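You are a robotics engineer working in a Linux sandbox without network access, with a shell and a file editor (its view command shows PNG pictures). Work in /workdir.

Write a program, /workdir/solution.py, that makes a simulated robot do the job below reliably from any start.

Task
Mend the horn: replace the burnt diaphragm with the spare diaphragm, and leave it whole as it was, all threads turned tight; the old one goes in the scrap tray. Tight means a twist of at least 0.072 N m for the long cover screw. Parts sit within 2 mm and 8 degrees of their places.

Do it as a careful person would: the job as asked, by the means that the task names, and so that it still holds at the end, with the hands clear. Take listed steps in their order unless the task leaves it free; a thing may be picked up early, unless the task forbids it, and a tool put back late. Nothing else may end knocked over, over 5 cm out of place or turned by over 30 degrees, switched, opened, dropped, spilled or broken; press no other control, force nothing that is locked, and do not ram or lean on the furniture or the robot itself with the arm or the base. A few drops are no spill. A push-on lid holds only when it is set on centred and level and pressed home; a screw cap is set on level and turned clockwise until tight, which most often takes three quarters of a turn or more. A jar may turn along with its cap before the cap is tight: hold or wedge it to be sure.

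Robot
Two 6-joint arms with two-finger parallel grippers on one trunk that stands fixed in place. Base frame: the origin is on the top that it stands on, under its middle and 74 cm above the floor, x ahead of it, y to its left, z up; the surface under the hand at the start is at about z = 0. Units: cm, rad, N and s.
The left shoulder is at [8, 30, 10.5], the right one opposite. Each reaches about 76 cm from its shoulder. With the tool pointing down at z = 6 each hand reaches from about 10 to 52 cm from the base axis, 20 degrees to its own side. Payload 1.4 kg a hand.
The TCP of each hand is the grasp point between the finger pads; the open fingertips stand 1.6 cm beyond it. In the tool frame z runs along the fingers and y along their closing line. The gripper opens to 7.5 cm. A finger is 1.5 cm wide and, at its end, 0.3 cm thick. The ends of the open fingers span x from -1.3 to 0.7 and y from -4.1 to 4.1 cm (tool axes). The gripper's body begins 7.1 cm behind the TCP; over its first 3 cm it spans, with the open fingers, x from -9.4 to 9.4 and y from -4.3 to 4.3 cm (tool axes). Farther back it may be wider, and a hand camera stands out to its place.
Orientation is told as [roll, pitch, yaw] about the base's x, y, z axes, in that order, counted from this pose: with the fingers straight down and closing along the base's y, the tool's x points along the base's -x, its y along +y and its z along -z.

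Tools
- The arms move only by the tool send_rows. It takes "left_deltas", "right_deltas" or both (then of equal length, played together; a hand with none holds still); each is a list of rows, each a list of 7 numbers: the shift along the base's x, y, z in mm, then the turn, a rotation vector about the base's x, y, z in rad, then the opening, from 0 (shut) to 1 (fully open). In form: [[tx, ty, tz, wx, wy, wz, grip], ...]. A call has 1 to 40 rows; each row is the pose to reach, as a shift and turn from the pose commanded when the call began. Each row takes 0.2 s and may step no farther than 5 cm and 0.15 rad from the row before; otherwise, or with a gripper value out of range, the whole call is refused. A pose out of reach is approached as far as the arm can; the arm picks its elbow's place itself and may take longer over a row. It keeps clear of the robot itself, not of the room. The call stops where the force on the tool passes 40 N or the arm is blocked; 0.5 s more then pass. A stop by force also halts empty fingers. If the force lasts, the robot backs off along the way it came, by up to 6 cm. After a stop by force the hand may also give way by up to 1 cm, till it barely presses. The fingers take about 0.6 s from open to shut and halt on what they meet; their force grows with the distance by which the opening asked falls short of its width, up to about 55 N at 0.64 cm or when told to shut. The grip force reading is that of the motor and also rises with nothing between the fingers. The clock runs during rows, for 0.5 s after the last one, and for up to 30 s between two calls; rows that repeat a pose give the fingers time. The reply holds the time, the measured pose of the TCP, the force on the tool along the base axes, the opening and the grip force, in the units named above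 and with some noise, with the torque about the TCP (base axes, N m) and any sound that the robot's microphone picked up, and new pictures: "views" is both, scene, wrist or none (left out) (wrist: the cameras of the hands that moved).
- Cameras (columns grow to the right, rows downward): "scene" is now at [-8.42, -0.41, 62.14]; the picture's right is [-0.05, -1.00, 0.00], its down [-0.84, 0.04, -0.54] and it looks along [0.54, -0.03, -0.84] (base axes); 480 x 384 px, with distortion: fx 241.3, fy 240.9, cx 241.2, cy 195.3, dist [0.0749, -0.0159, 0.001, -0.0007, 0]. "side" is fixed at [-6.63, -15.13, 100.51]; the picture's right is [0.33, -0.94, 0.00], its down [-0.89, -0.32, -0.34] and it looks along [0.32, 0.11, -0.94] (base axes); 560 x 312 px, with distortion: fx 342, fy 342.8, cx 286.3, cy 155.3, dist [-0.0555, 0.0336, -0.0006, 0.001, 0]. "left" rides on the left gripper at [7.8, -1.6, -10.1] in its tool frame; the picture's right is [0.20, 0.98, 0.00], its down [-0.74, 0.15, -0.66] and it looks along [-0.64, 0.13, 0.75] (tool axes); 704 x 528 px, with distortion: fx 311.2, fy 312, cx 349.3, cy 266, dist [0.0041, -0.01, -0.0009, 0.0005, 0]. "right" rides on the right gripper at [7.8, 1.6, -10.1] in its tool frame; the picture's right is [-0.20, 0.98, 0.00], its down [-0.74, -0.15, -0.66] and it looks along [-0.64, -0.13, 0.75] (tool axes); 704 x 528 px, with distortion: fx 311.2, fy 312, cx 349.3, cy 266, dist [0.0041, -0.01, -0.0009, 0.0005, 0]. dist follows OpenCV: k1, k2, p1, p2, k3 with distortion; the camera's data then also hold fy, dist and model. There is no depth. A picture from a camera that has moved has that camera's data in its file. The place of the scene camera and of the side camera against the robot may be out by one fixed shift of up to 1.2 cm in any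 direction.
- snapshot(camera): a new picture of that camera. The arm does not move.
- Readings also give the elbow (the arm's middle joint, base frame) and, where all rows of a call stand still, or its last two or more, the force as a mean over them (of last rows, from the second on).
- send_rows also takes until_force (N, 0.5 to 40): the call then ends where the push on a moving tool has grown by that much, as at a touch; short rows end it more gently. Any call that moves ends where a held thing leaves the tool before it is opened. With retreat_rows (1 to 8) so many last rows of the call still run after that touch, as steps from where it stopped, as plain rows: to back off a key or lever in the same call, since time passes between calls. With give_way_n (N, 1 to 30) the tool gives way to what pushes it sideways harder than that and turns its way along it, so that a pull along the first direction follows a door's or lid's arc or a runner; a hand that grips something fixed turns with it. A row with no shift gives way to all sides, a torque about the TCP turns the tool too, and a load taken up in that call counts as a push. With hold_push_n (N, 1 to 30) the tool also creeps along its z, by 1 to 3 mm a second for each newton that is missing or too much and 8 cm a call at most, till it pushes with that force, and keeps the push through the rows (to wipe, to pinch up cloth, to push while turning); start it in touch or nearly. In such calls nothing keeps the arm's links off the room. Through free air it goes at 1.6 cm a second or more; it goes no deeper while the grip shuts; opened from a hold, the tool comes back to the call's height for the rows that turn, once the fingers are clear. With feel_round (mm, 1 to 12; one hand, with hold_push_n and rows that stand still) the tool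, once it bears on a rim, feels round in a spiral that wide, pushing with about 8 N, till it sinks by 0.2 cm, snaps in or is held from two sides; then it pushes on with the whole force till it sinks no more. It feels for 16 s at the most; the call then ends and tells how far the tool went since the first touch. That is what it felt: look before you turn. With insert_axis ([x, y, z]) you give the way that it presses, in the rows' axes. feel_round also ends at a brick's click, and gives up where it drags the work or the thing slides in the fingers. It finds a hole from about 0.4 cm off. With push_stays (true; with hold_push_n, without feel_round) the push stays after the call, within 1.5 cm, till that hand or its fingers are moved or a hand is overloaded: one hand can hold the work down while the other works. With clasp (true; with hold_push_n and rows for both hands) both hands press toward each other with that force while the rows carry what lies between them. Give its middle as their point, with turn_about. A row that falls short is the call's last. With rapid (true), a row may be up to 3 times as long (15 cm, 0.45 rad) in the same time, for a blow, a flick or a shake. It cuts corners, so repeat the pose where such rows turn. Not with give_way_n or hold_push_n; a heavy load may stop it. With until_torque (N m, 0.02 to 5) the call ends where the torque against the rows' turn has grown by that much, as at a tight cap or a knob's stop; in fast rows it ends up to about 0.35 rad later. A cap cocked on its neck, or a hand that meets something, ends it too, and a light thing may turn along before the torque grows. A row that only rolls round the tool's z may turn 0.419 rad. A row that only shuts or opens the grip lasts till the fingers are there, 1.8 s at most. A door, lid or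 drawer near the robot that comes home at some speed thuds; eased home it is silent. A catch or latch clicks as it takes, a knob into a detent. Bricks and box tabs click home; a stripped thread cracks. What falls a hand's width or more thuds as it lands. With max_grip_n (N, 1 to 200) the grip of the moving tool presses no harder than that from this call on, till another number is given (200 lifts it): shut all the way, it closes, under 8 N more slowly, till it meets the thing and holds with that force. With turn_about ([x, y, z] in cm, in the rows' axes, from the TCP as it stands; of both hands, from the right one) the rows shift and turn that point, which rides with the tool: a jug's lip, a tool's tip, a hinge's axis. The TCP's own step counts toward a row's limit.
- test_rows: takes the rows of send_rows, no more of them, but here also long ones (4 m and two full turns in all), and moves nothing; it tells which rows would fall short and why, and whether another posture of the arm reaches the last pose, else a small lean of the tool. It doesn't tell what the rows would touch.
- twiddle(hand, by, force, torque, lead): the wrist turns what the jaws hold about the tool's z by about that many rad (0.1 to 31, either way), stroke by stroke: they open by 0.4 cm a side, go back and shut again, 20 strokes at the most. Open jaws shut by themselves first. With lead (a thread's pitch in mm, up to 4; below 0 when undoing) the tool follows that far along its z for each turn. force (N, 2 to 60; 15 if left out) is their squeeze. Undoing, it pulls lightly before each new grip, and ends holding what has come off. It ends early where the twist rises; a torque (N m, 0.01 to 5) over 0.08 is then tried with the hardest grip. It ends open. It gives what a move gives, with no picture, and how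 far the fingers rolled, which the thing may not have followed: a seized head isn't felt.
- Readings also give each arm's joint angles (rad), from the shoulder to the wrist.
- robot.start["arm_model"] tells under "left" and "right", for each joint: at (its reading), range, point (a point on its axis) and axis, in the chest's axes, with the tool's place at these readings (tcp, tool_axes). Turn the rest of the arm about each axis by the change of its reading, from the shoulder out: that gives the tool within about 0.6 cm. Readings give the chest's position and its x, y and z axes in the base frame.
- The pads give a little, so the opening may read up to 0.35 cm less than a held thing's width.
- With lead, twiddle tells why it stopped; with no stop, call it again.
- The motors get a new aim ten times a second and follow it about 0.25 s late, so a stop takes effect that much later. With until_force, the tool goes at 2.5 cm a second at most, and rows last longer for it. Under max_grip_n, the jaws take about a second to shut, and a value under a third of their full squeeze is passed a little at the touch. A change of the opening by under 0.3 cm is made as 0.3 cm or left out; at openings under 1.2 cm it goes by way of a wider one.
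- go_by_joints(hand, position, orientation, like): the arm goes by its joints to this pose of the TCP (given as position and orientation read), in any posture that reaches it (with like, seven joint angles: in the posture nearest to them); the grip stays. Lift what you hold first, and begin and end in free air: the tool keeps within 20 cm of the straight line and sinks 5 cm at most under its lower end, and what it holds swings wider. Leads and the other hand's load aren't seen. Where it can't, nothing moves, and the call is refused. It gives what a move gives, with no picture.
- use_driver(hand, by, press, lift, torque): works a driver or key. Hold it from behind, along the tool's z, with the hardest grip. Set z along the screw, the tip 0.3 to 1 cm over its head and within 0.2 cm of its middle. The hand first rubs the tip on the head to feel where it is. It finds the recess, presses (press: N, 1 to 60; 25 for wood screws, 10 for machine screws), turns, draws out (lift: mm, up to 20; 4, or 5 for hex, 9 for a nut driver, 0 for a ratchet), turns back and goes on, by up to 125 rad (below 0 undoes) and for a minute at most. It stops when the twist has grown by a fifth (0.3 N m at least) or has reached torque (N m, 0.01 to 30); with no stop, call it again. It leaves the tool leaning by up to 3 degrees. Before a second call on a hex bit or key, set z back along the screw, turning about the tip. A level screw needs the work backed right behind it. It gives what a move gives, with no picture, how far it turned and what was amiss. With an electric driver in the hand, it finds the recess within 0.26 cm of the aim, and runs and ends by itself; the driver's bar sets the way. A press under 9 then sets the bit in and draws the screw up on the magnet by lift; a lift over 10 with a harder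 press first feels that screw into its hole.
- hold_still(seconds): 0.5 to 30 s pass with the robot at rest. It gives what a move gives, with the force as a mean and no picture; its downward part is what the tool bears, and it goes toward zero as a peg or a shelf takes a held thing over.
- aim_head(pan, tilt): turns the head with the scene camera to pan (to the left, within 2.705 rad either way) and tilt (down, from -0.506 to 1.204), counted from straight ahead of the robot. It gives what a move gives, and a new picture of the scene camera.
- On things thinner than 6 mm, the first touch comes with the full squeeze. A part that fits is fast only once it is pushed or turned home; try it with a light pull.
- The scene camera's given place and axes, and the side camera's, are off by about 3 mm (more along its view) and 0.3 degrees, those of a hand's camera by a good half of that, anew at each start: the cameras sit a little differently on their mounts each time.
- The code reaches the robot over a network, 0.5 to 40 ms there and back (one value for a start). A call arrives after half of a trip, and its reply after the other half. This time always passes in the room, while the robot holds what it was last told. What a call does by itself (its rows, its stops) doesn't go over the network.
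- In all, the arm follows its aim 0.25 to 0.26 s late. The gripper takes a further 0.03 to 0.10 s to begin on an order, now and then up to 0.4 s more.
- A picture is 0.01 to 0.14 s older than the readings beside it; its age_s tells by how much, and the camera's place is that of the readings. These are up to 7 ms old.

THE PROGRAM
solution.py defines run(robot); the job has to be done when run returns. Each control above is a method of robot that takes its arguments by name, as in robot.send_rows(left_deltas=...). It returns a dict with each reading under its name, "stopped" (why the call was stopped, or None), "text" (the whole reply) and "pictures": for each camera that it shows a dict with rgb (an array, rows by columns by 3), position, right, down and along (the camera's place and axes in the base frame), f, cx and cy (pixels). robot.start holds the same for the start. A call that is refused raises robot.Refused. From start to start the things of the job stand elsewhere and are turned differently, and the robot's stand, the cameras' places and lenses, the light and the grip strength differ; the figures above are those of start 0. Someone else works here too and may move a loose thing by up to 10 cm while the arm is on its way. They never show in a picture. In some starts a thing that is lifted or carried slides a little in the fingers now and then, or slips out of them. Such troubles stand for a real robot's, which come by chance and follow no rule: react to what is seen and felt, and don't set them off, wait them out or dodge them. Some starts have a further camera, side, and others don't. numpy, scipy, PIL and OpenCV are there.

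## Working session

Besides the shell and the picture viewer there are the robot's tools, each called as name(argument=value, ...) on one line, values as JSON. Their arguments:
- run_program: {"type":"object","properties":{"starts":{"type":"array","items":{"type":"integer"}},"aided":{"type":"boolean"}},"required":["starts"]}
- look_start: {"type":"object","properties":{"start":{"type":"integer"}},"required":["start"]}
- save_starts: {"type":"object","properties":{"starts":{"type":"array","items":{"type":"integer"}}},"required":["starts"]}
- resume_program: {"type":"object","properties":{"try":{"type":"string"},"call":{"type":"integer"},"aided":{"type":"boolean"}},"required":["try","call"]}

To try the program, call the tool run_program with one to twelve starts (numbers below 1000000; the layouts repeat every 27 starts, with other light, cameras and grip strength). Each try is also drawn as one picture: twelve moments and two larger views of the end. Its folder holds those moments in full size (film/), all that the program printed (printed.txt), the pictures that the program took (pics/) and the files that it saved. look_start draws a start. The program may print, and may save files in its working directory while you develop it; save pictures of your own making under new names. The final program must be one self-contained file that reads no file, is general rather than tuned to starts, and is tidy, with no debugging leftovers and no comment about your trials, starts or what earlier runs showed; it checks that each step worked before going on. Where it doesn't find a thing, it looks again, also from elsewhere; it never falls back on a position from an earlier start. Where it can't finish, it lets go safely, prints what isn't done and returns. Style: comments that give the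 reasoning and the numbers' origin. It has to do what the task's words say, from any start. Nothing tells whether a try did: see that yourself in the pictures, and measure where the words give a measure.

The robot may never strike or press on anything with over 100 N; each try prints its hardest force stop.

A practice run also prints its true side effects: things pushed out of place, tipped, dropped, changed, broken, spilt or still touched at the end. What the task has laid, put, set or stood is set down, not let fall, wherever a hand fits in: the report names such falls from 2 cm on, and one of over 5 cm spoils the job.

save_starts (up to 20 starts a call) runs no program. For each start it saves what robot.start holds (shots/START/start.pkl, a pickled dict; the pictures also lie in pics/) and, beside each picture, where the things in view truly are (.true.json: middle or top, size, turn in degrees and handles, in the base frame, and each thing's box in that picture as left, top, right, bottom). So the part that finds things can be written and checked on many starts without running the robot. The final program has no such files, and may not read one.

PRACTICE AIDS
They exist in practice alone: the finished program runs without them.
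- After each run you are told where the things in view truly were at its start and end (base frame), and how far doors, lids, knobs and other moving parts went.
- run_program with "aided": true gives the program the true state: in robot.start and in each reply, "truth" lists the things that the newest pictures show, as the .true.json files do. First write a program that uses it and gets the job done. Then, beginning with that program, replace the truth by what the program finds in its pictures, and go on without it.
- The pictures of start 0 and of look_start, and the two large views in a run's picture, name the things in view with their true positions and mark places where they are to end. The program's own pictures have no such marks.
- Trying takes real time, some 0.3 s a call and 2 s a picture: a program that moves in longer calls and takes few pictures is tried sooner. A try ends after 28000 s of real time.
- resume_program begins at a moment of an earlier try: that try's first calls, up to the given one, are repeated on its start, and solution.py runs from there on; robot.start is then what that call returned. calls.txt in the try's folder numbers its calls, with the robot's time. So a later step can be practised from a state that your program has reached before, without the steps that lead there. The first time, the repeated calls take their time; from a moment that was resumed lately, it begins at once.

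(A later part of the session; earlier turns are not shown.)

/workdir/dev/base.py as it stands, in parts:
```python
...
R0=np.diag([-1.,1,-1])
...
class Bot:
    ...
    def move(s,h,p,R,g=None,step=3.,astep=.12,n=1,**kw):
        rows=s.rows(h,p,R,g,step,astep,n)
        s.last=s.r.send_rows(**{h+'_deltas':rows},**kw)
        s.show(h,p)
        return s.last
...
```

View /workdir/runs/003_start0/film.png

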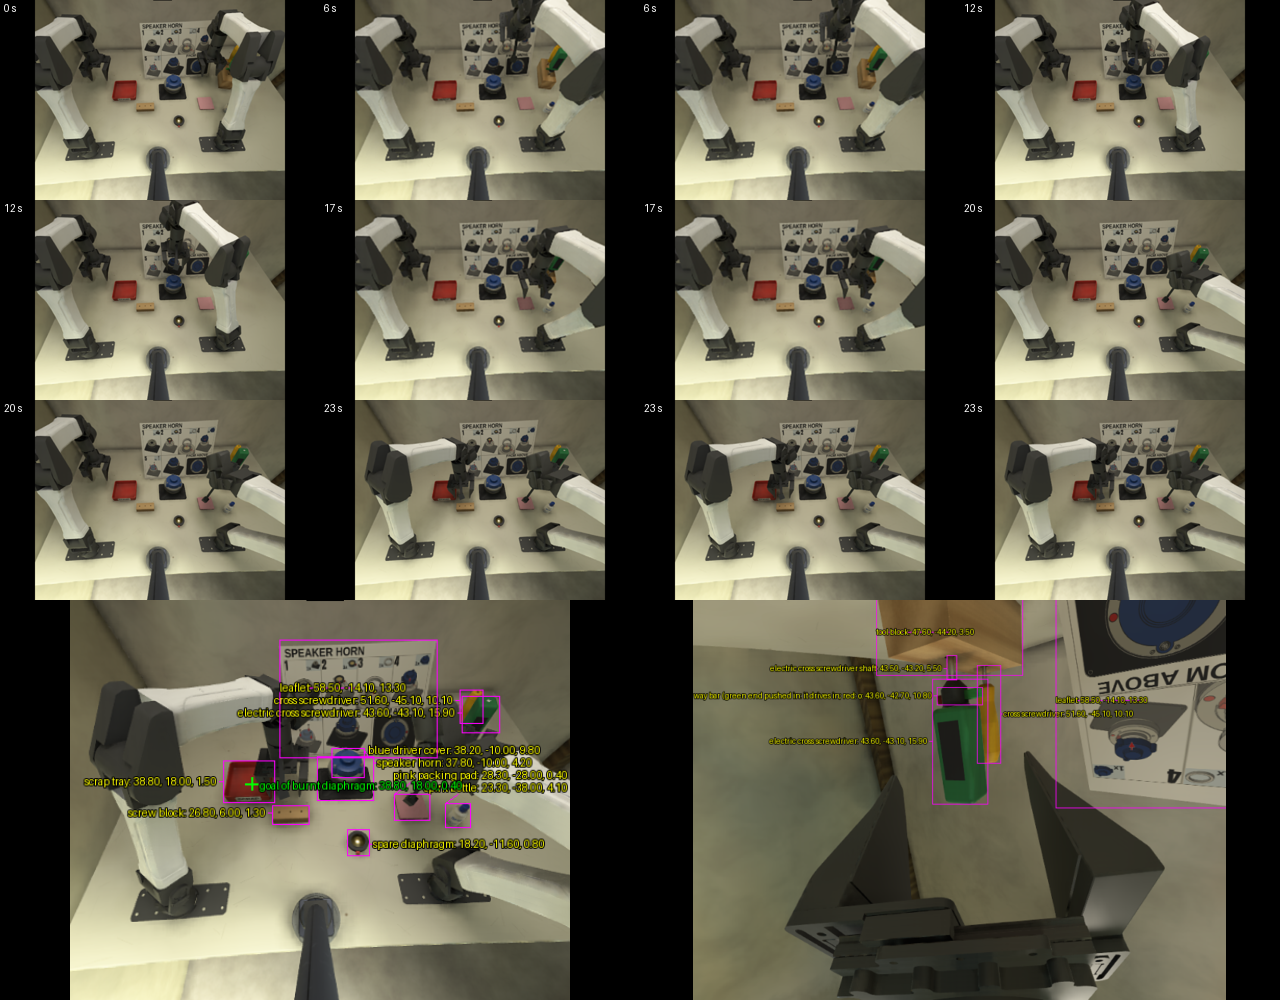

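```bash
cd /workdir; cat > dev/mont.py <<'EOF'
import cv2,sys,numpy as np
# usage: mont.py out cols scale rot(0/1) files...   file may be path:x0,y0,x1,y1
out,cols,sc,rot=sys.argv[1],int(sys.argv[2]),float(sys.argv[3]),int(sys.argv[4])
ims=[]
for f in sys.argv[5:]:
    p=f.split(':'); im=cv2.imread(p[0])
    if len(p)>1:
        x0,y0,x1,y1=map(int,p[1].split(',')); im=im[y0:y1,x0:x1]
    if rot: im=im[::-1,::-1]
    im=cv2.resize(im,None,fx=sc,fy=sc,interpolation=cv2.INTER_CUBIC if sc>1 else cv2.INTER_AREA)
    cv2.putText(im,p[0].split('/')[-1][:-4],(4,14),0,.5,(0,255,255),1)
    ims.append(im)
h=max(i.shape[0] for i in ims);w=max(i.shape[1] for i in ims)
rows=(len(ims)+cols-1)//cols
M=np.zeros((rows*h,cols*w,3),np.uint8)
for k,i in enumerate(ims): M[k//cols*h:k//cols*h+i.shape[0],k%cols*w:k%cols*w+i.shape[1]]=i
cv2.imwrite(out,M)
EOF
P=runs/003_start0/pics; python3 dev/mont.py v/a.png 2 1.2 1 $P/004_right.png $P/005_right.png $P/007_right.png $P/008_right.png;  python3 dev/mont.py v/b.png 2 1.2 1 $P/009_right.png $P/010_right.png $P/011_right.png $P/012_right.png
```

```text
(no output)
```

View /workdir/v/a.png

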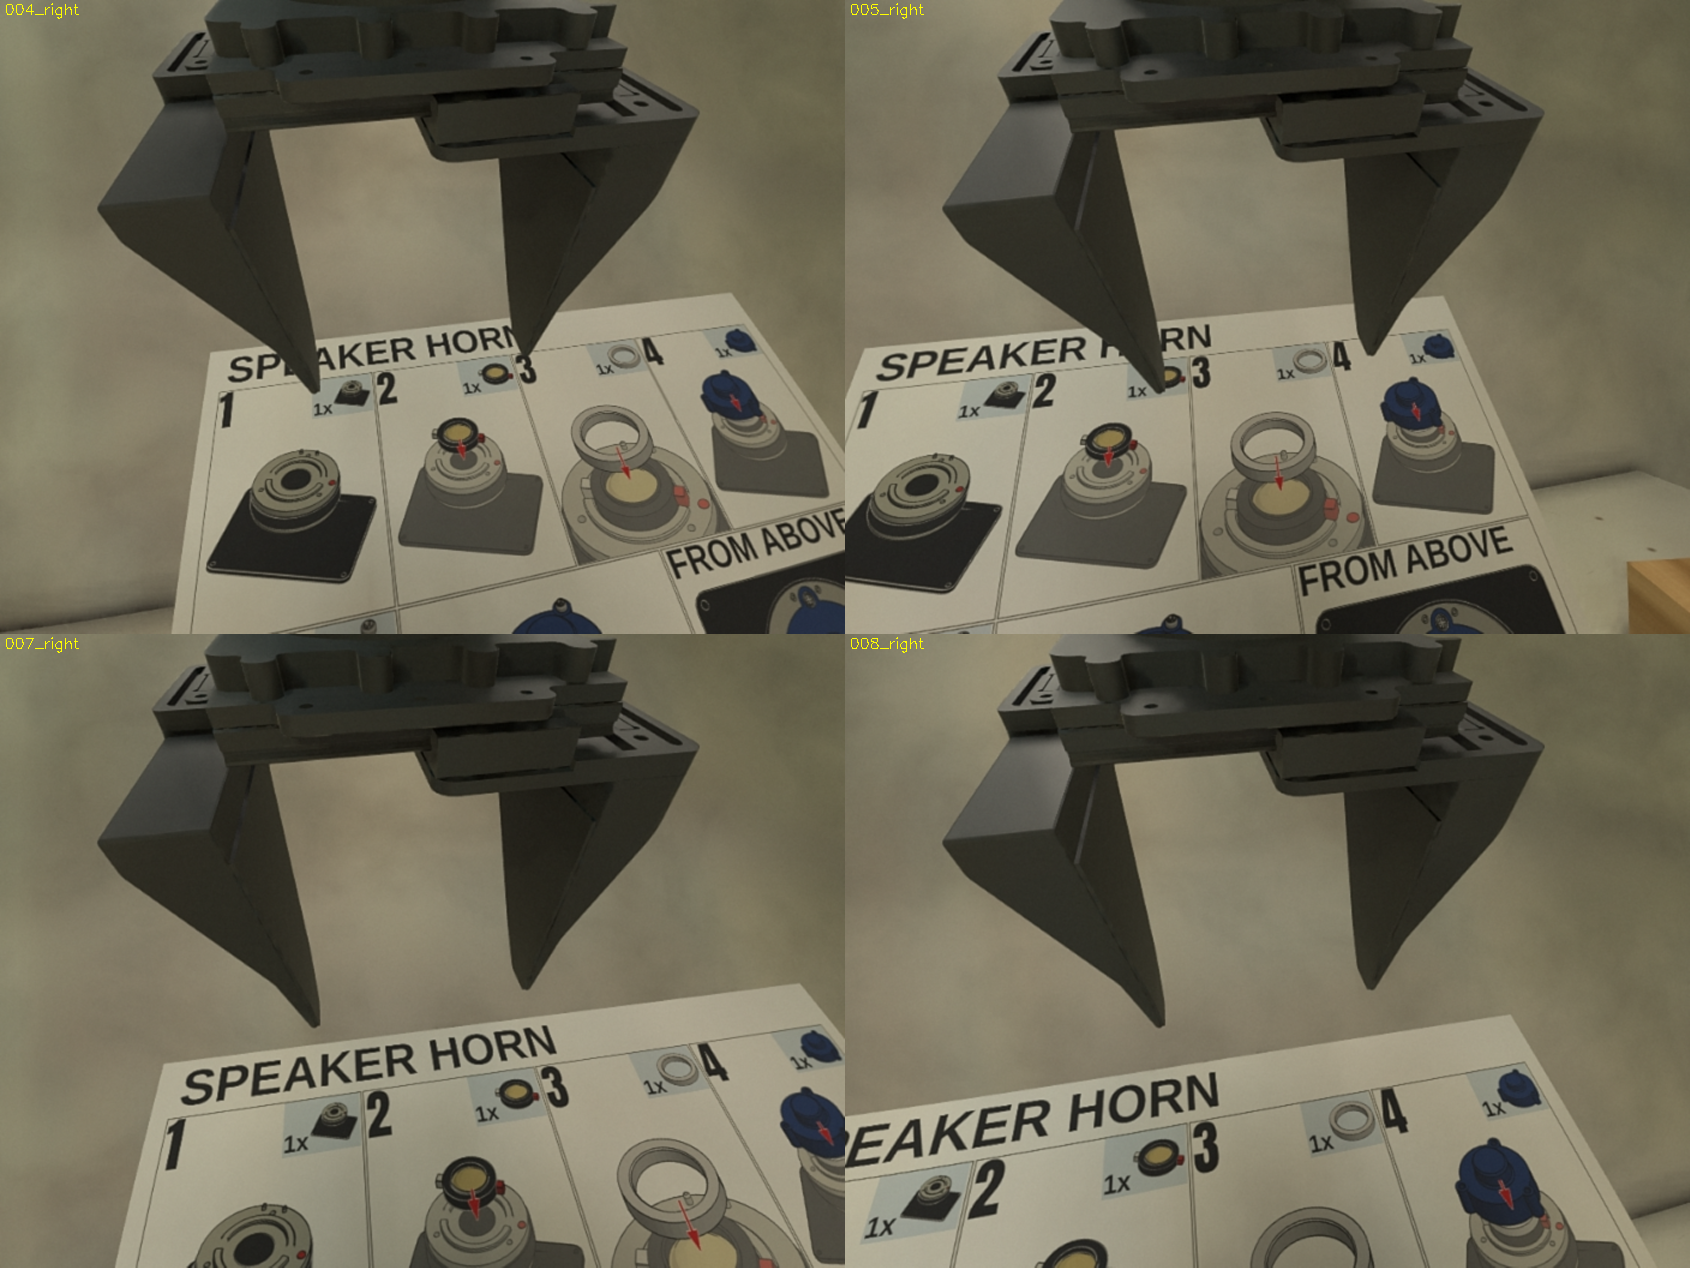

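View /workdir/v/b.png

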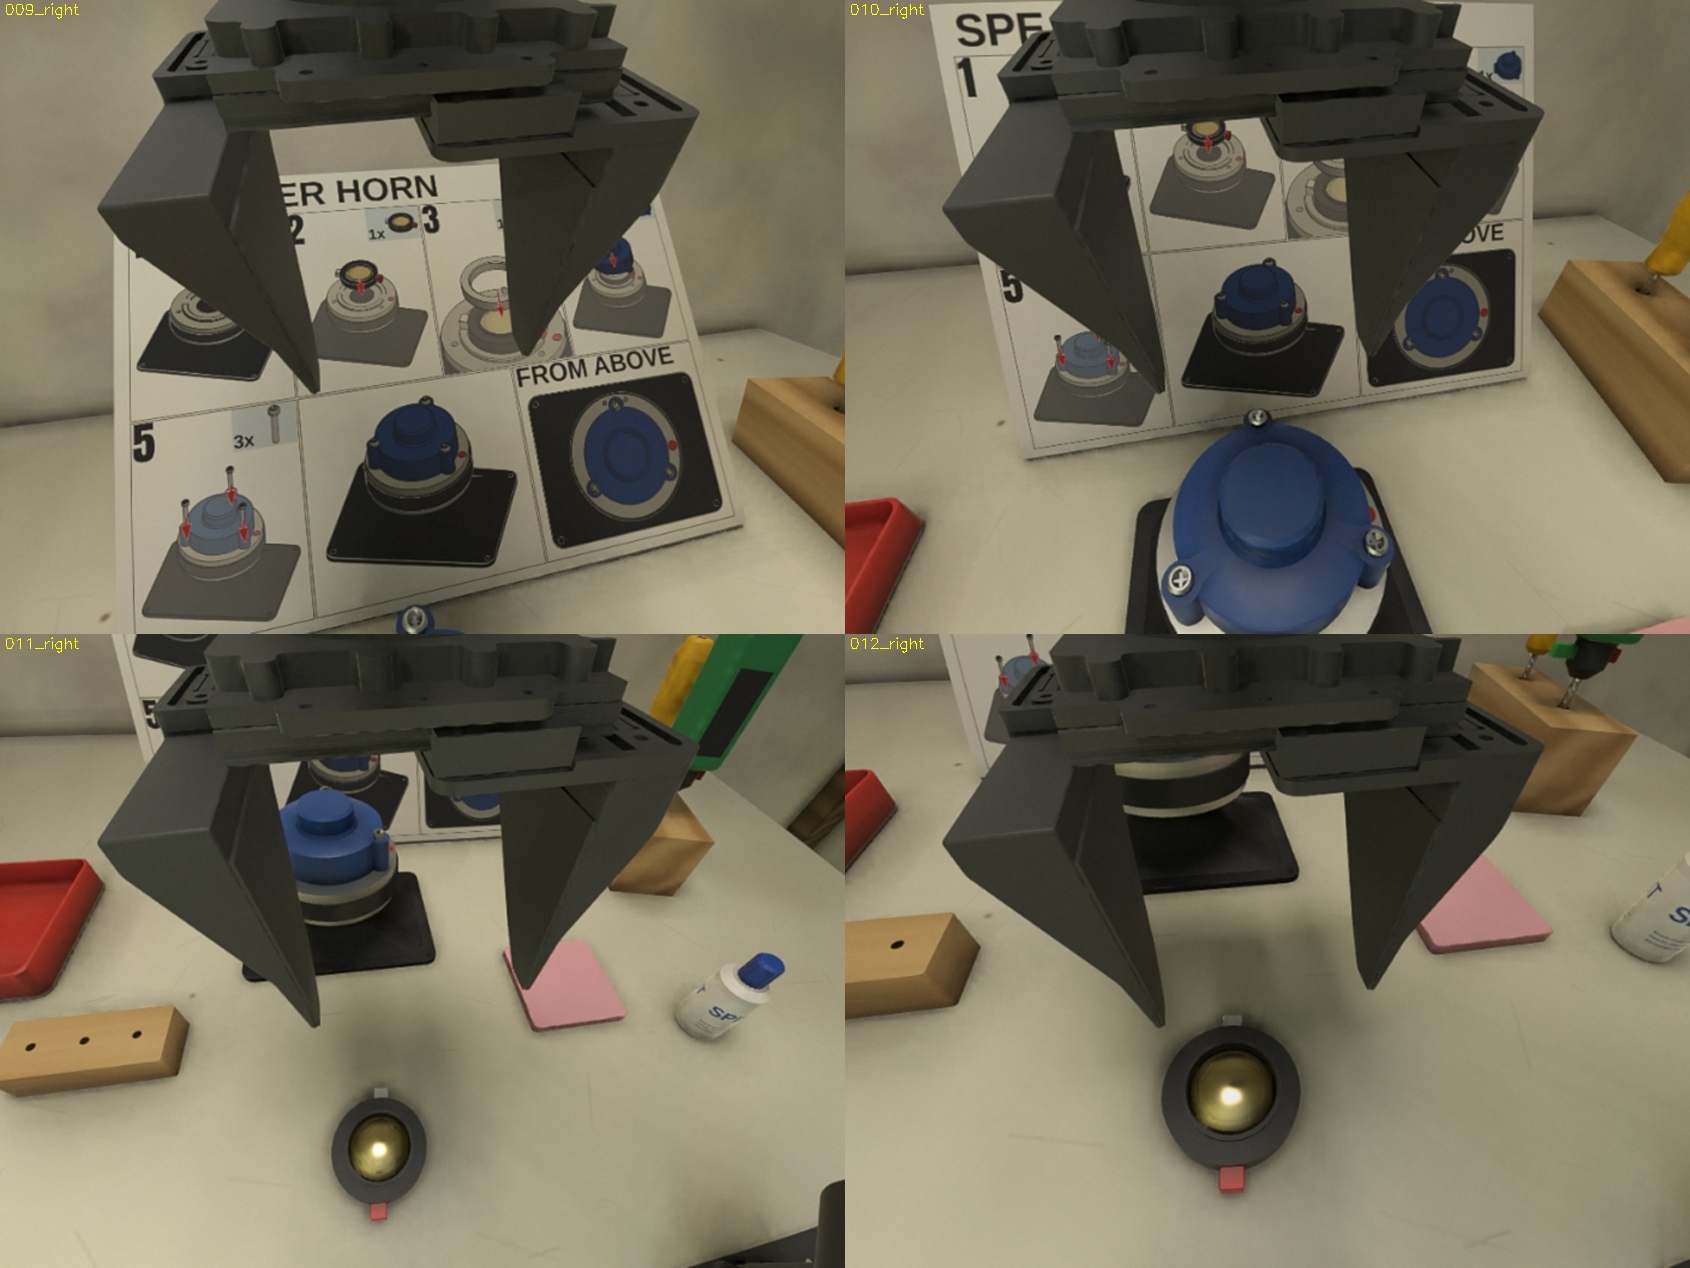

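```bash
cd /workdir; P=runs/003_start0/pics; python3 dev/mont.py v/a.png 2 1.2 1 $P/013_right.png $P/015_right.png $P/016_left.png $P/002_right.png;  python3 dev/mont.py v/b.png 2 4 1 $P/005_right.png:230,30,430,200 $P/007_right.png:30,0,230,170 $P/004_right.png:380,20,580,190 $P/009_right.png:70,50,270,230
```

```text
(no output)
```

View /workdir/v/a.png

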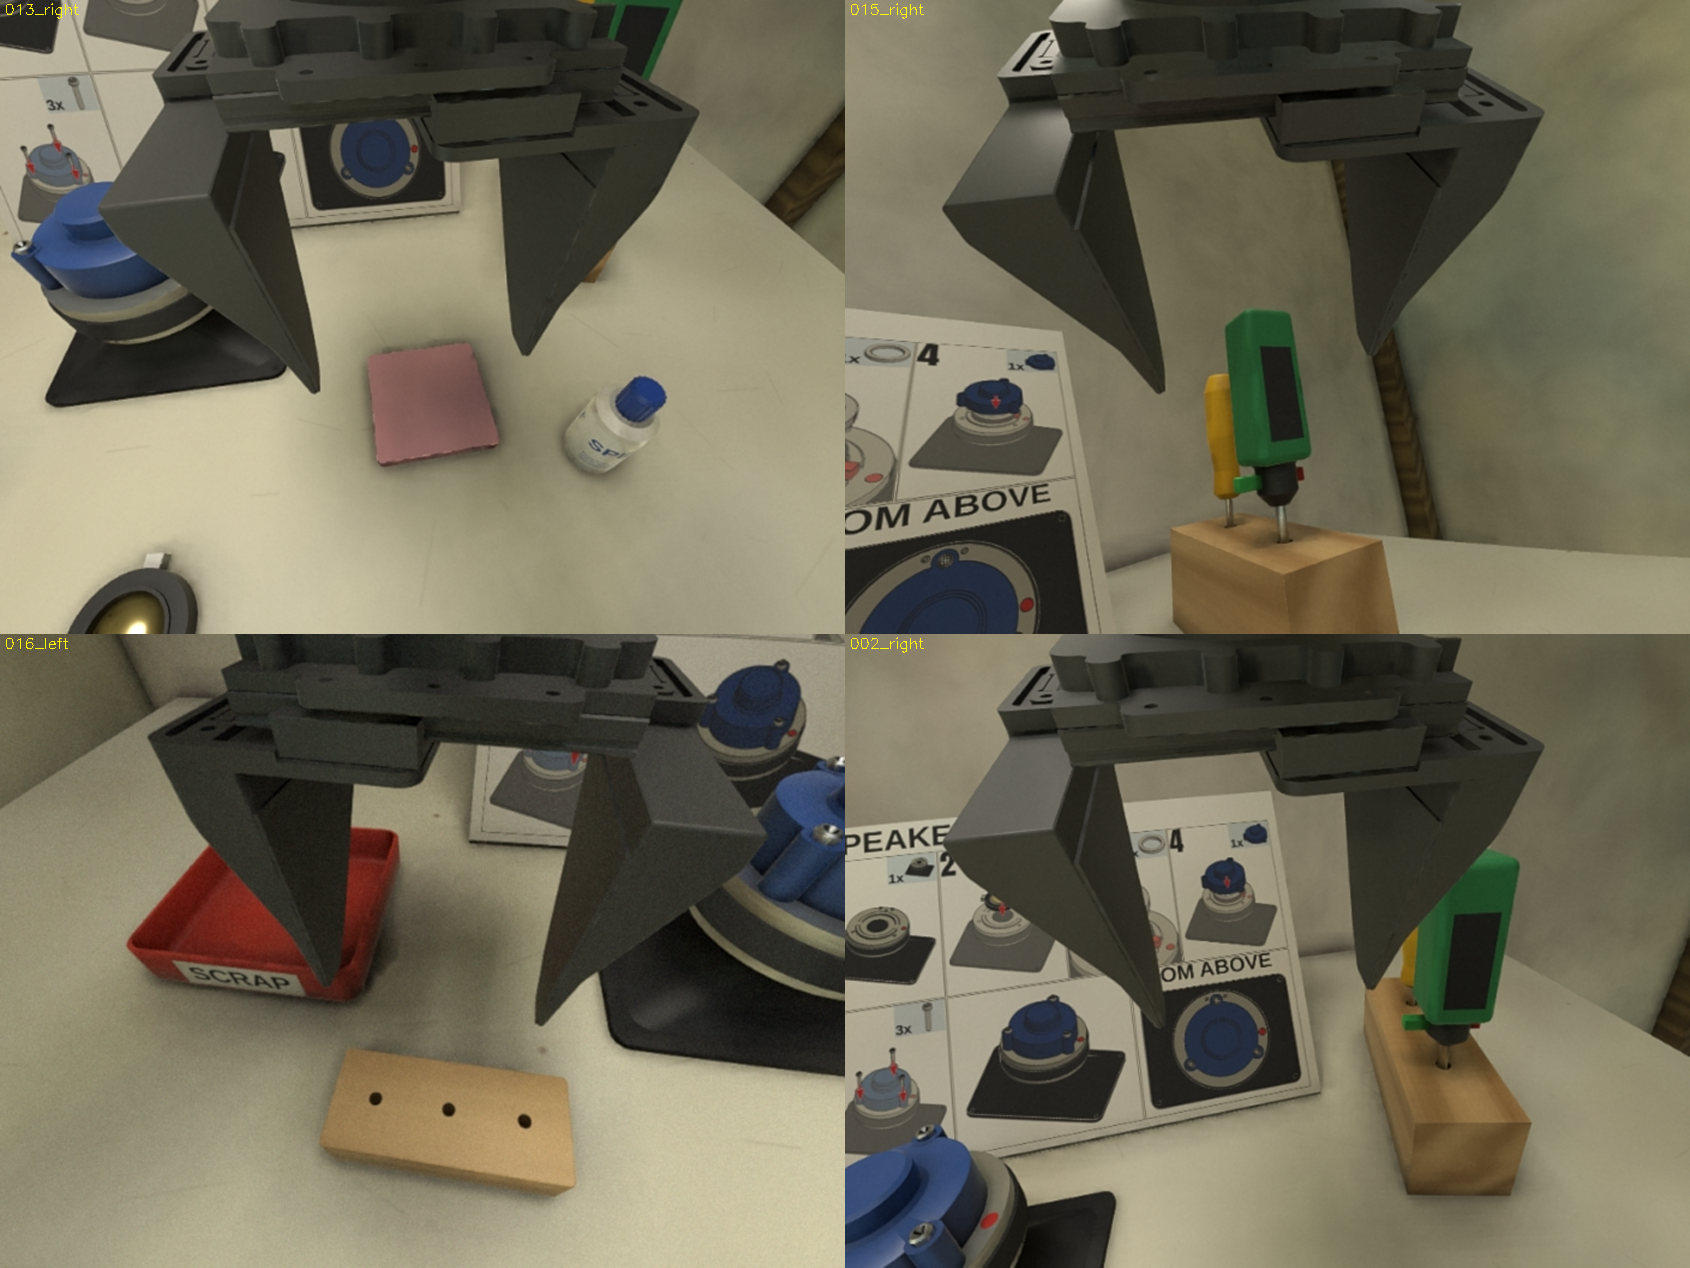

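View /workdir/v/b.png

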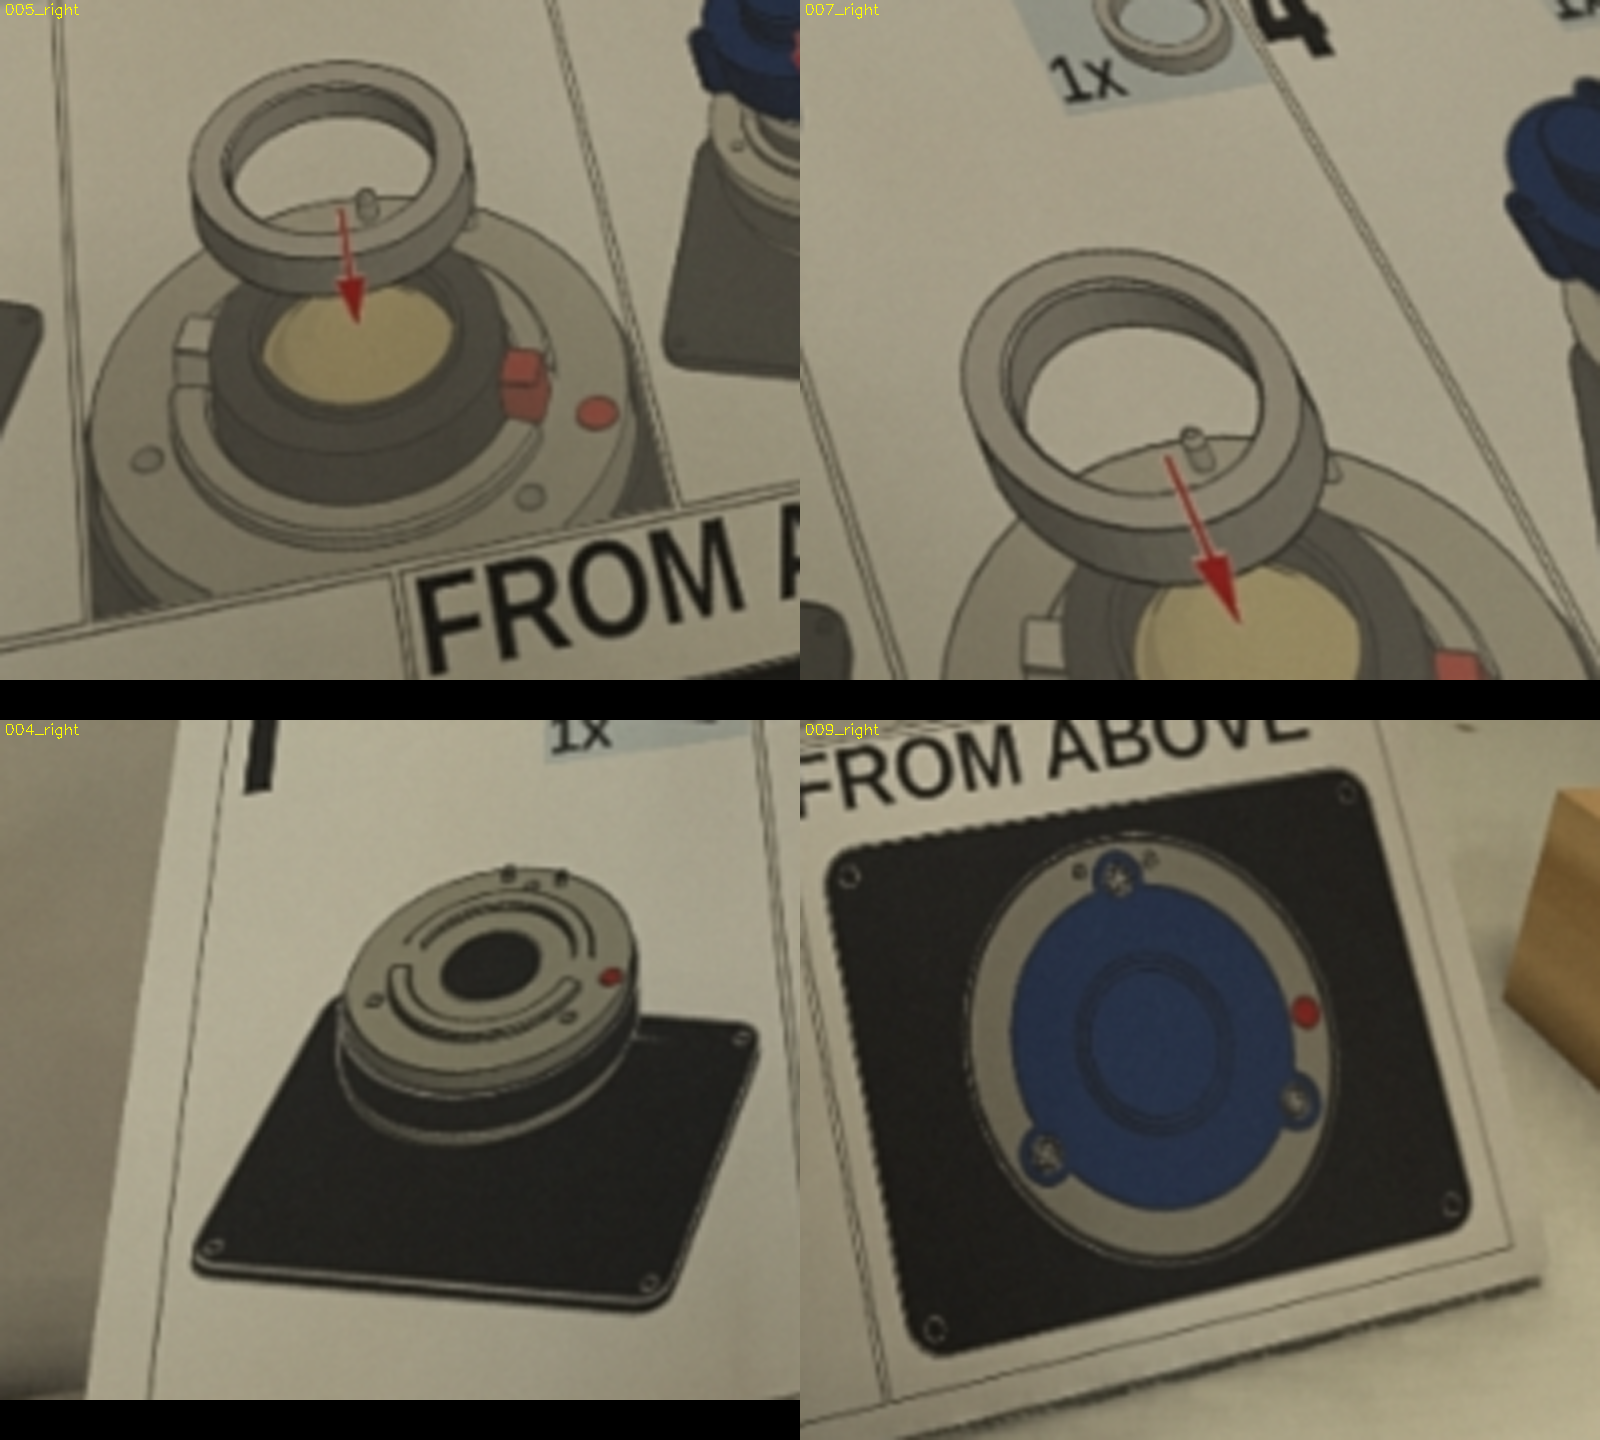

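```bash
cd /workdir; cat > dev/cam.py <<'EOF'
import json,cv2,numpy as np
def load(path):
    p=json.load(open(path+'.json')); p['rgb']=cv2.imread(path+'.png')[:,:,::-1].copy()
    for k in ('position','right','down','along','dist'): p[k]=np.array(p[k],float)
    return p
def proj(p,X):
    R=np.array([p['right'],p['down'],p['along']]); X=np.atleast_2d(np.array(X,float))
    K=np.array([[p['f'],0,p['cx']],[0,p['fy'],p['cy']],[0,0,1]])
    Y=(X-p['position'])@R.T
    return cv2.projectPoints(Y,np.zeros(3),np.zeros(3),K,p['dist'])[0][:,0]
def circ(c,r,n=60):
    a=np.linspace(0,2*np.pi,n); return np.array(c)+r*np.c_[np.cos(a),np.sin(a),0*a]
EOF
python3 - <<'EOF'
import sys; sys.path.insert(0,'dev')
from cam import *
ims=[]
for n in ('010_right','011_right','013_right','016_left'):
    p=load('runs/003_start0/pics/'+n); im=p['rgb'][:,:,::-1].copy()
    H=np.array([37.8,-10,0])
    curves=[circ(H+[0,0,7.8],5.2),circ(H+[0,0,11.8],1.9),H+np.array([[6,8,0],[6,-8,0],[-6,-8,0],[-6,8,0],[6,8,0]]),circ([18.2,-11.6,1.6],2.7)]
    curves+=[np.array([26.8,6,2.6])+np.array([[2,4.8,0],[2,-4.8,0],[-2,-4.8,0],[-2,4.8,0],[2,4.8,0]])]
    for a in (0,2.094,-2.094): curves.append(circ(H+[4.1*np.cos(a),4.1*np.sin(a),10.5],.35))
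    for c in curves:
        if (((c-p['position'])@p['along'])>2).all(): cv2.polylines(im,[proj(p,c).round().astype(np.int32)],False,(0,255,0),1)
    ims.append(im[::-1,::-1])
cv2.imwrite('v/a.png',np.vstack([np.hstack(ims[:2]),np.hstack(ims[2:])]))
EOF
grep -o "long cover screw[^}]*}" shots/6/pics/000_right.true.json
```

```text
long cover screw", "centre": [41.9, -10.0, 9.0], "size": [0.9, 0.9, 3.4], "yaw": -90.0, "tilt": 0, "foot_top_z": [7.3, 10.7], "box": [613, 224, 640, 244]}
long cover screw", "centre": [35.8, -13.6, 9.0], "size": [0.9, 0.9, 3.4], "yaw": -90.0, "tilt": 0, "foot_top_z": [7.3, 10.7], "box": [551, 98, 584, 128]}
```

View /workdir/v/a.png

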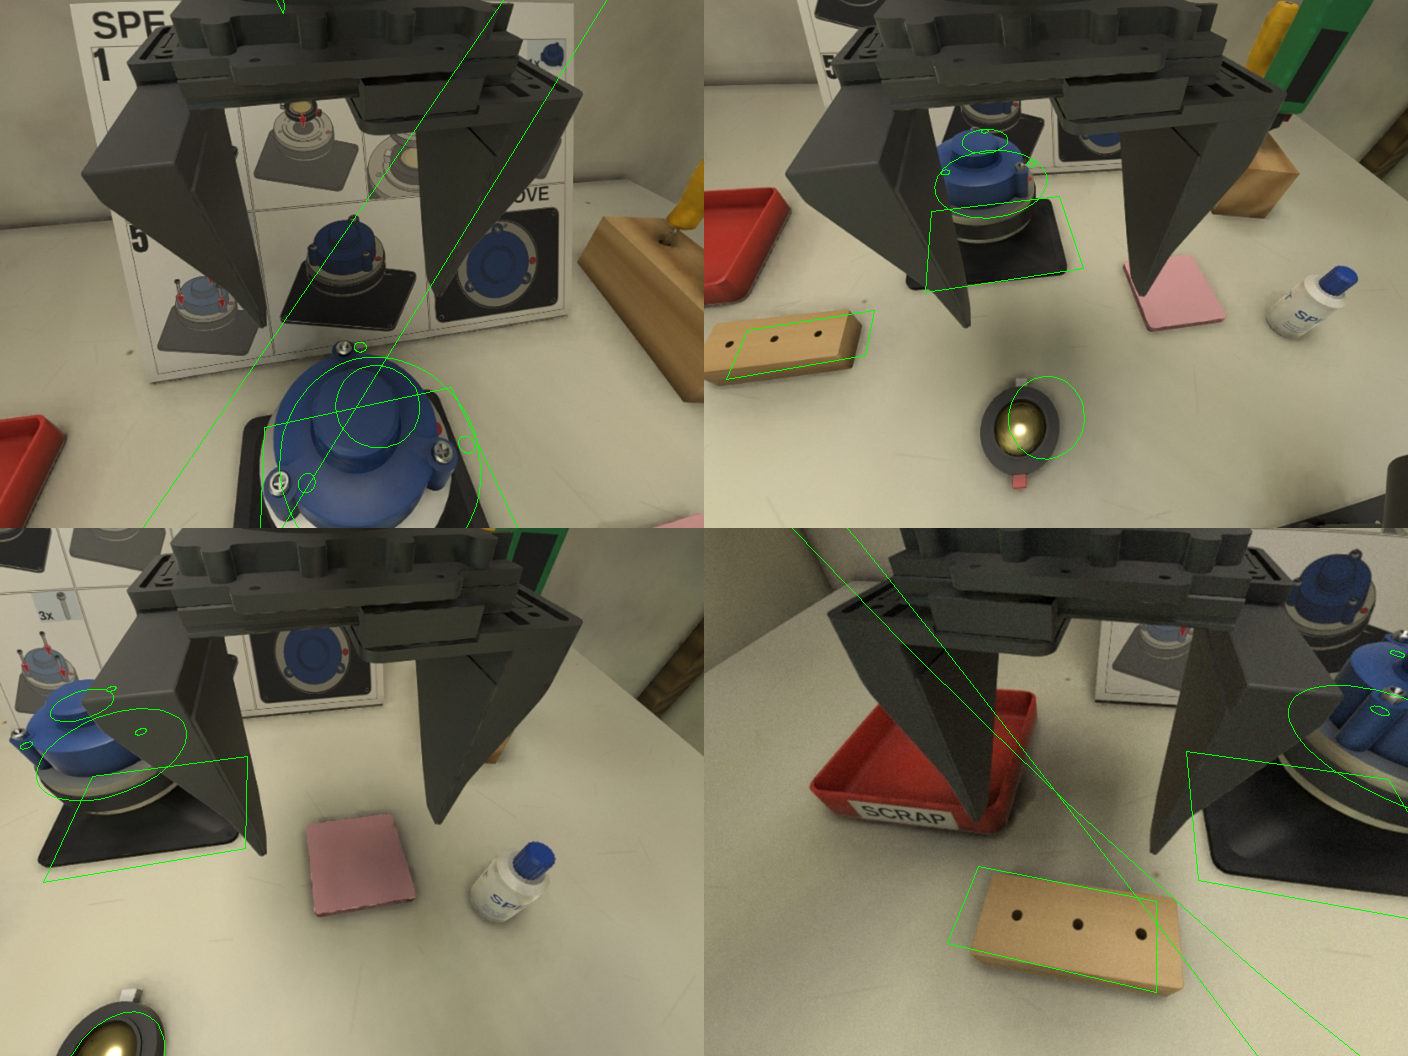

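```bash
cd /workdir; cat >> dev/base.py <<'EOF'
LOG=[]
def keep(b,tag=''):
    L=dict(b.last); L['tag']=tag; LOG.append(L); pickle.dump(LOG,open('log.pkl','wb'))
def tool(az,tilt,spin=0):
    """tool leaning outward by tilt in the vertical plane of azimuth az, spun about the vertical"""
    return Rot.from_euler('z',az).as_matrix()@Rot.from_euler('y',-tilt).as_matrix()@Rot.from_euler('z',spin).as_matrix()@R0
EOF
cat > solution.py <<'EOF'
import sys,os
sys.path.insert(0,'/workdir/dev')
from base import *
def run(robot):
    b=Bot(robot); keep(b,'start')
    def v(h,p,R):
        b.move(h,p,R,views='wrist'); keep(b)
    b.move('right',[33,-24,16],tool(.3,.2))
    v('right',[35,-12,16],tool(.56,.2))
    v('right',[38,-10,17],tool(.56,.3))
    v('right',[41,-8,18],tool(.56,.4))
    v('right',[44,-6,22],tool(.56,.55))
    v('right',[37,-10,15],tool(.56,.15,-.56))
    v('right',[37,-11,15],tool(.56,.15,-1.4))
    v('right',[37,-11,15],tool(.56,.15,.9))
    v('right',[36,-11,15],tool(.56,.15,1.8))
    v('right',[33,-13,17],tool(.56,.15,0))
    v('right',[29,-16,12],tool(.56,.15,0))
    v('right',[28,-17,8],tool(.56,.5,0))
    v('right',[28,-17,16],tool(.56,.3,0))
    v('right',[28,-8,16],tool(.8,.2,-.8))
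    v('right',[25,-10,16],tool(.8,.1,-.8))
    v('right',[22,-11,12],tool(.8,0,-.8))
    v('right',[22,-11,12],tool(.8,0,0))
    v('right',[20,-11,6],tool(.8,0,0))
    v('right',[27,-26,15],tool(.2,0.1,0))
    v('left',[34,10,16],tool(-.6,.3,0))
    v('left',[33,3,14],tool(-.8,.3,0))
    v('left',[35,-3,15],tool(-.85,.5,0))
    v('left',[37,-8,17],tool(-.85,.6,0))
    v('left',[39,-11,18],tool(-.9,.65,0))
    v('left',[33,-3,10],tool(-.85,.6,0))
    v('left',[28,6,12],tool(-.85,.0,0))
EOF
```

```text
(no output)
```

run_program(starts=[0], aided=true)

```text
start 0: the program ran to its end; ended at 42 s after 26 calls; force stops 0; side effects: none; picture: runs/004_start0/film.png
truly, at the start (base frame, cm): spare diaphragm middle [18.2, -11.6, 0.8], turned 173.0 degrees; blue driver cover middle [38.2, -10.0, 9.8], turned -90.0 degrees; scrap top [38.8, 18.0, 0.4], turned -90.0 degrees; way bar (green end pushed in: it drives in; red: o middle [43.6, -42.7, 10.8], slid to -0.5 (shut -0.5, open 0.5); electric cross screwdriver middle [43.6, -43.1, 15.9], turned -13.0 degrees; electric cross screwdriver shaft middle [43.5, -43.2, 5.5], turned to 0.1 degrees (shut 0.0, open 360.0); scrap tray middle [38.8, 18.0, 1.5], turned -90.0 degrees; pink packing pad middle [28.3, -28.0, 0.4], turned -90.0 degrees; tool block middle [47.6, -44.2, 3.5], turned -13.0 degrees; cross screwdriver middle [51.6, -45.1, 10.1], turned -13.0 degrees; spirit bottle middle [23.3, -38.0, 4.1], turned -91.0 degrees; speaker horn middle [37.8, -10.0, 4.2], turned -90.0 degrees; leaflet middle [58.5, -14.1, 13.3], turned -89.0 degrees; screw block middle [26.8, 6.0, 1.3], turned -90.0 degrees
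truly, at the end (base frame, cm): spare diaphragm middle [18.2, -11.6, 0.8], turned 173.0 degrees; blue driver cover middle [38.2, -10.0, 9.8], turned -90.0 degrees; long cover screw middle [41.9, -10.0, 9.0], turned -90.0 degrees; long cover screw middle [35.8, -6.4, 9.0], turned -90.0 degrees; long cover screw middle [35.8, -13.6, 9.0], turned -90.0 degrees; scrap top [38.8, 18.0, 0.4], turned -90.0 degrees; screw block middle [26.8, 6.0, 1.3], turned -90.0 degrees; pink packing pad middle [28.3, -28.0, 0.4], turned -90.0 degrees; spirit bottle middle [23.3, -38.0, 4.1], turned -91.0 degrees; scrap tray middle [38.8, 18.0, 1.5], turned -90.0 degrees; speaker horn middle [37.8, -10.0, 4.2], turned -90.0 degrees; way bar (green end pushed in: it drives in; red: o middle [43.6, -42.7, 10.8], slid to -0.5 (shut -0.5, open 0.5); electric cross screwdriver middle [43.6, -43.1, 15.9], turned -13.0 degrees; electric cross screwdriver shaft middle [43.5, -43.2, 5.5], turned to 0.1 degrees (shut 0.0, open 360.0); tool block middle [47.6, -44.2, 3.5], turned -13.0 degrees; cross screwdriver middle [51.6, -45.1, 10.1], turned -13.0 degrees
truly, parts that move: way bar (green end pushed in: it drives in; red: o slides from -5 (shut) to 5 (open) mm: -5 at the start, -5 to -5 on the way, -5 at the end; electric cross screwdriver shaft turns from 0 (shut) to 360 (open) degrees: 0.1 at the start, 0.1 to 0.1 on the way, 0.1 at the end
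0.004, -0.145, 0.553] F [3.1, 2.9, 2.9] w 7.51 0.0 q [0.55, 0.035, 0.0, 1.778, 1.183, 1.574, -0.003]  
right t 22.7 aim [ 28 -17   8] at [27.97, -17.01, 7.93] [0.002, -0.497, 0.558] F [4.1, 1.6, 2.0] w 7.51 0.0 q [0.527, -0.344, 0.0, 2.323, 0.667, 1.553, -0.028]  
right t 23.8 aim [ 28 -17  16] at [28.02, -17.04, 16.07] [0.011, -0.316, 0.559] F [-3.0, -1.4, -2.9] w 7.51 0.1 q [0.524, -0.176, 0.0, 1.836, 1.168, 1.548, -0.033]  
right t 25.4 aim [28 -8 16] at [27.73, -8.41, 15.81] [0.138, -0.138, -0.009] F [-1.2, -3.3, -3.2] w 7.51 0.0 q [0.681, 0.084, 0.0, 1.6, 1.264, 1.552, 0.682]  
right t 26.3 aim [ 25 -10  16] at [25.35, -9.62, 16.03] [0.079, -0.066, 0.002] F [2.4, 0.3, 1.2] w 7.51 0.1 q [0.7, 0.07, 0.0, 1.607, 1.363, 1.553, 0.696]  
right t 27.3 aim [ 22 -11  12] at [21.82, -11.19, 12.23] [-0.007, 0.016, -0.002] F [3.6, 1.4, 1.8] w 7.51 0.0 q [0.745, 0.03, 0.0, 1.808, 1.319, 1.566, 0.747]  
right t 29.2 aim [ 22 -11  12] at [21.73, -11.42, 11.76] [0.002, 0.0, 0.785] F [-0.5, -2.0, -0.6] w 7.51 0.1 q [0.855, 0.059, 0.0, 1.794, 1.29, 1.569, 0.07]  
right t 30.5 aim [ 20 -11   6] at [20.35, -10.78, 6.28] [0.003, -0.018, 0.811] F [-0.2, -2.3, 0.8] w 7.51 0.1 q [0.909, 0.059, 0.0, 2.011, 1.054, 1.569, 0.099]  
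right t 32.4 aim [ 27 -26  15] at [26.84, -25.8, 14.14] [-0.009, -0.092, 0.2] F [-2.1, 1.2, -2.6] w 7.51 0.0 q [0.204, -0.141, 0.0, 1.88, 1.311, 1.58, 0.003]  
left t 34.4 aim [34 10 16] at [33.69, 10.19, 15.16] [-0.005, -0.27, -0.598] F [-2.1, 1.9, -3.1] w 7.51 0.1 q [0.618, 0.185, 0.0, 1.506, 1.182, 1.571, 0.019]  
left t 35.5 aim [33  3 14] at [33.01, 3.17, 15.03] [0.002, -0.324, -0.789] F [-3.0, 2.7, -2.0] w 7.51 0.1 q [0.784, 0.291, 0.0, 1.382, 1.143, 1.571, -0.005]  
left t 36.8 aim [35 -3 15] at [35.01, -2.8, 15.08] [0.002, -0.496, -0.854] F [1.3, -0.6, 0.6] w 7.51 0.0 q [0.846, 0.356, 0.0, 1.333, 0.956, 1.569, -0.005]  
left t 37.8 aim [37 -8 17] at [36.99, -8.16, 16.74] [0.003, -0.607, -0.864] F [-4.7, 5.5, -3.1] w 7.51 0.1 q [0.894, 0.489, 0.0, 1.117, 0.93, 1.59, 0.023]  
left t 38.8 aim [ 39 -11  18] at [39.22, -11.26, 18.35] [0.004, -0.66, -0.883] F [-5.2, 7.1, -3.8] w 7.51 0.1 q [0.895, 0.649, 0.0, 0.817, 1.016, 1.581, 0.009]  
left t 40.3 aim [33 -3 10] at [33.04, -3.34, 9.24] [0.002, -0.581, -0.873] F [3.4, -5.3, 1.3] w 7.51 0.1 q [0.892, 0.251, 0.0, 1.733, 0.576, 1.583, 0.016]  
left t 41.9 aim [28  6 12] at [27.85, 6.19, 12.43] [0.004, -0.014, -0.841] F [-4.2, 2.9, -2.4] w 7.51 0.1 q [0.833, 0.356, 0.0, 1.405, 1.367, 1.574, -0.009]
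```

```bash
cd /workdir; P=runs/004_start0/pics; ls $P | grep png | tr '\n' ' '; F=$(ls $P/*.png | grep -v 000_); python3 dev/mont.py v/a.png 4 0.66 1 $(echo $F | cut -d' ' -f1-12);  python3 dev/mont.py v/b.png 4 0.66 1 $(echo $F | cut -d' ' -f13-25)
```

```text
000_left.png 000_right.png 000_scene.png 000_side.png 002_right.png 003_right.png 004_right.png 006_right.png 007_right.png 008_right.png 009_right.png 011_right.png 012_right.png 014_right.png 015_right.png 016_right.png 017_right.png 019_right.png 020_right.png 021_right.png 022_right.png 024_right.png 025_left.png 026_left.png 028_left.png 029_left.png 030_left.png 031_left.png 032_left.png 
```

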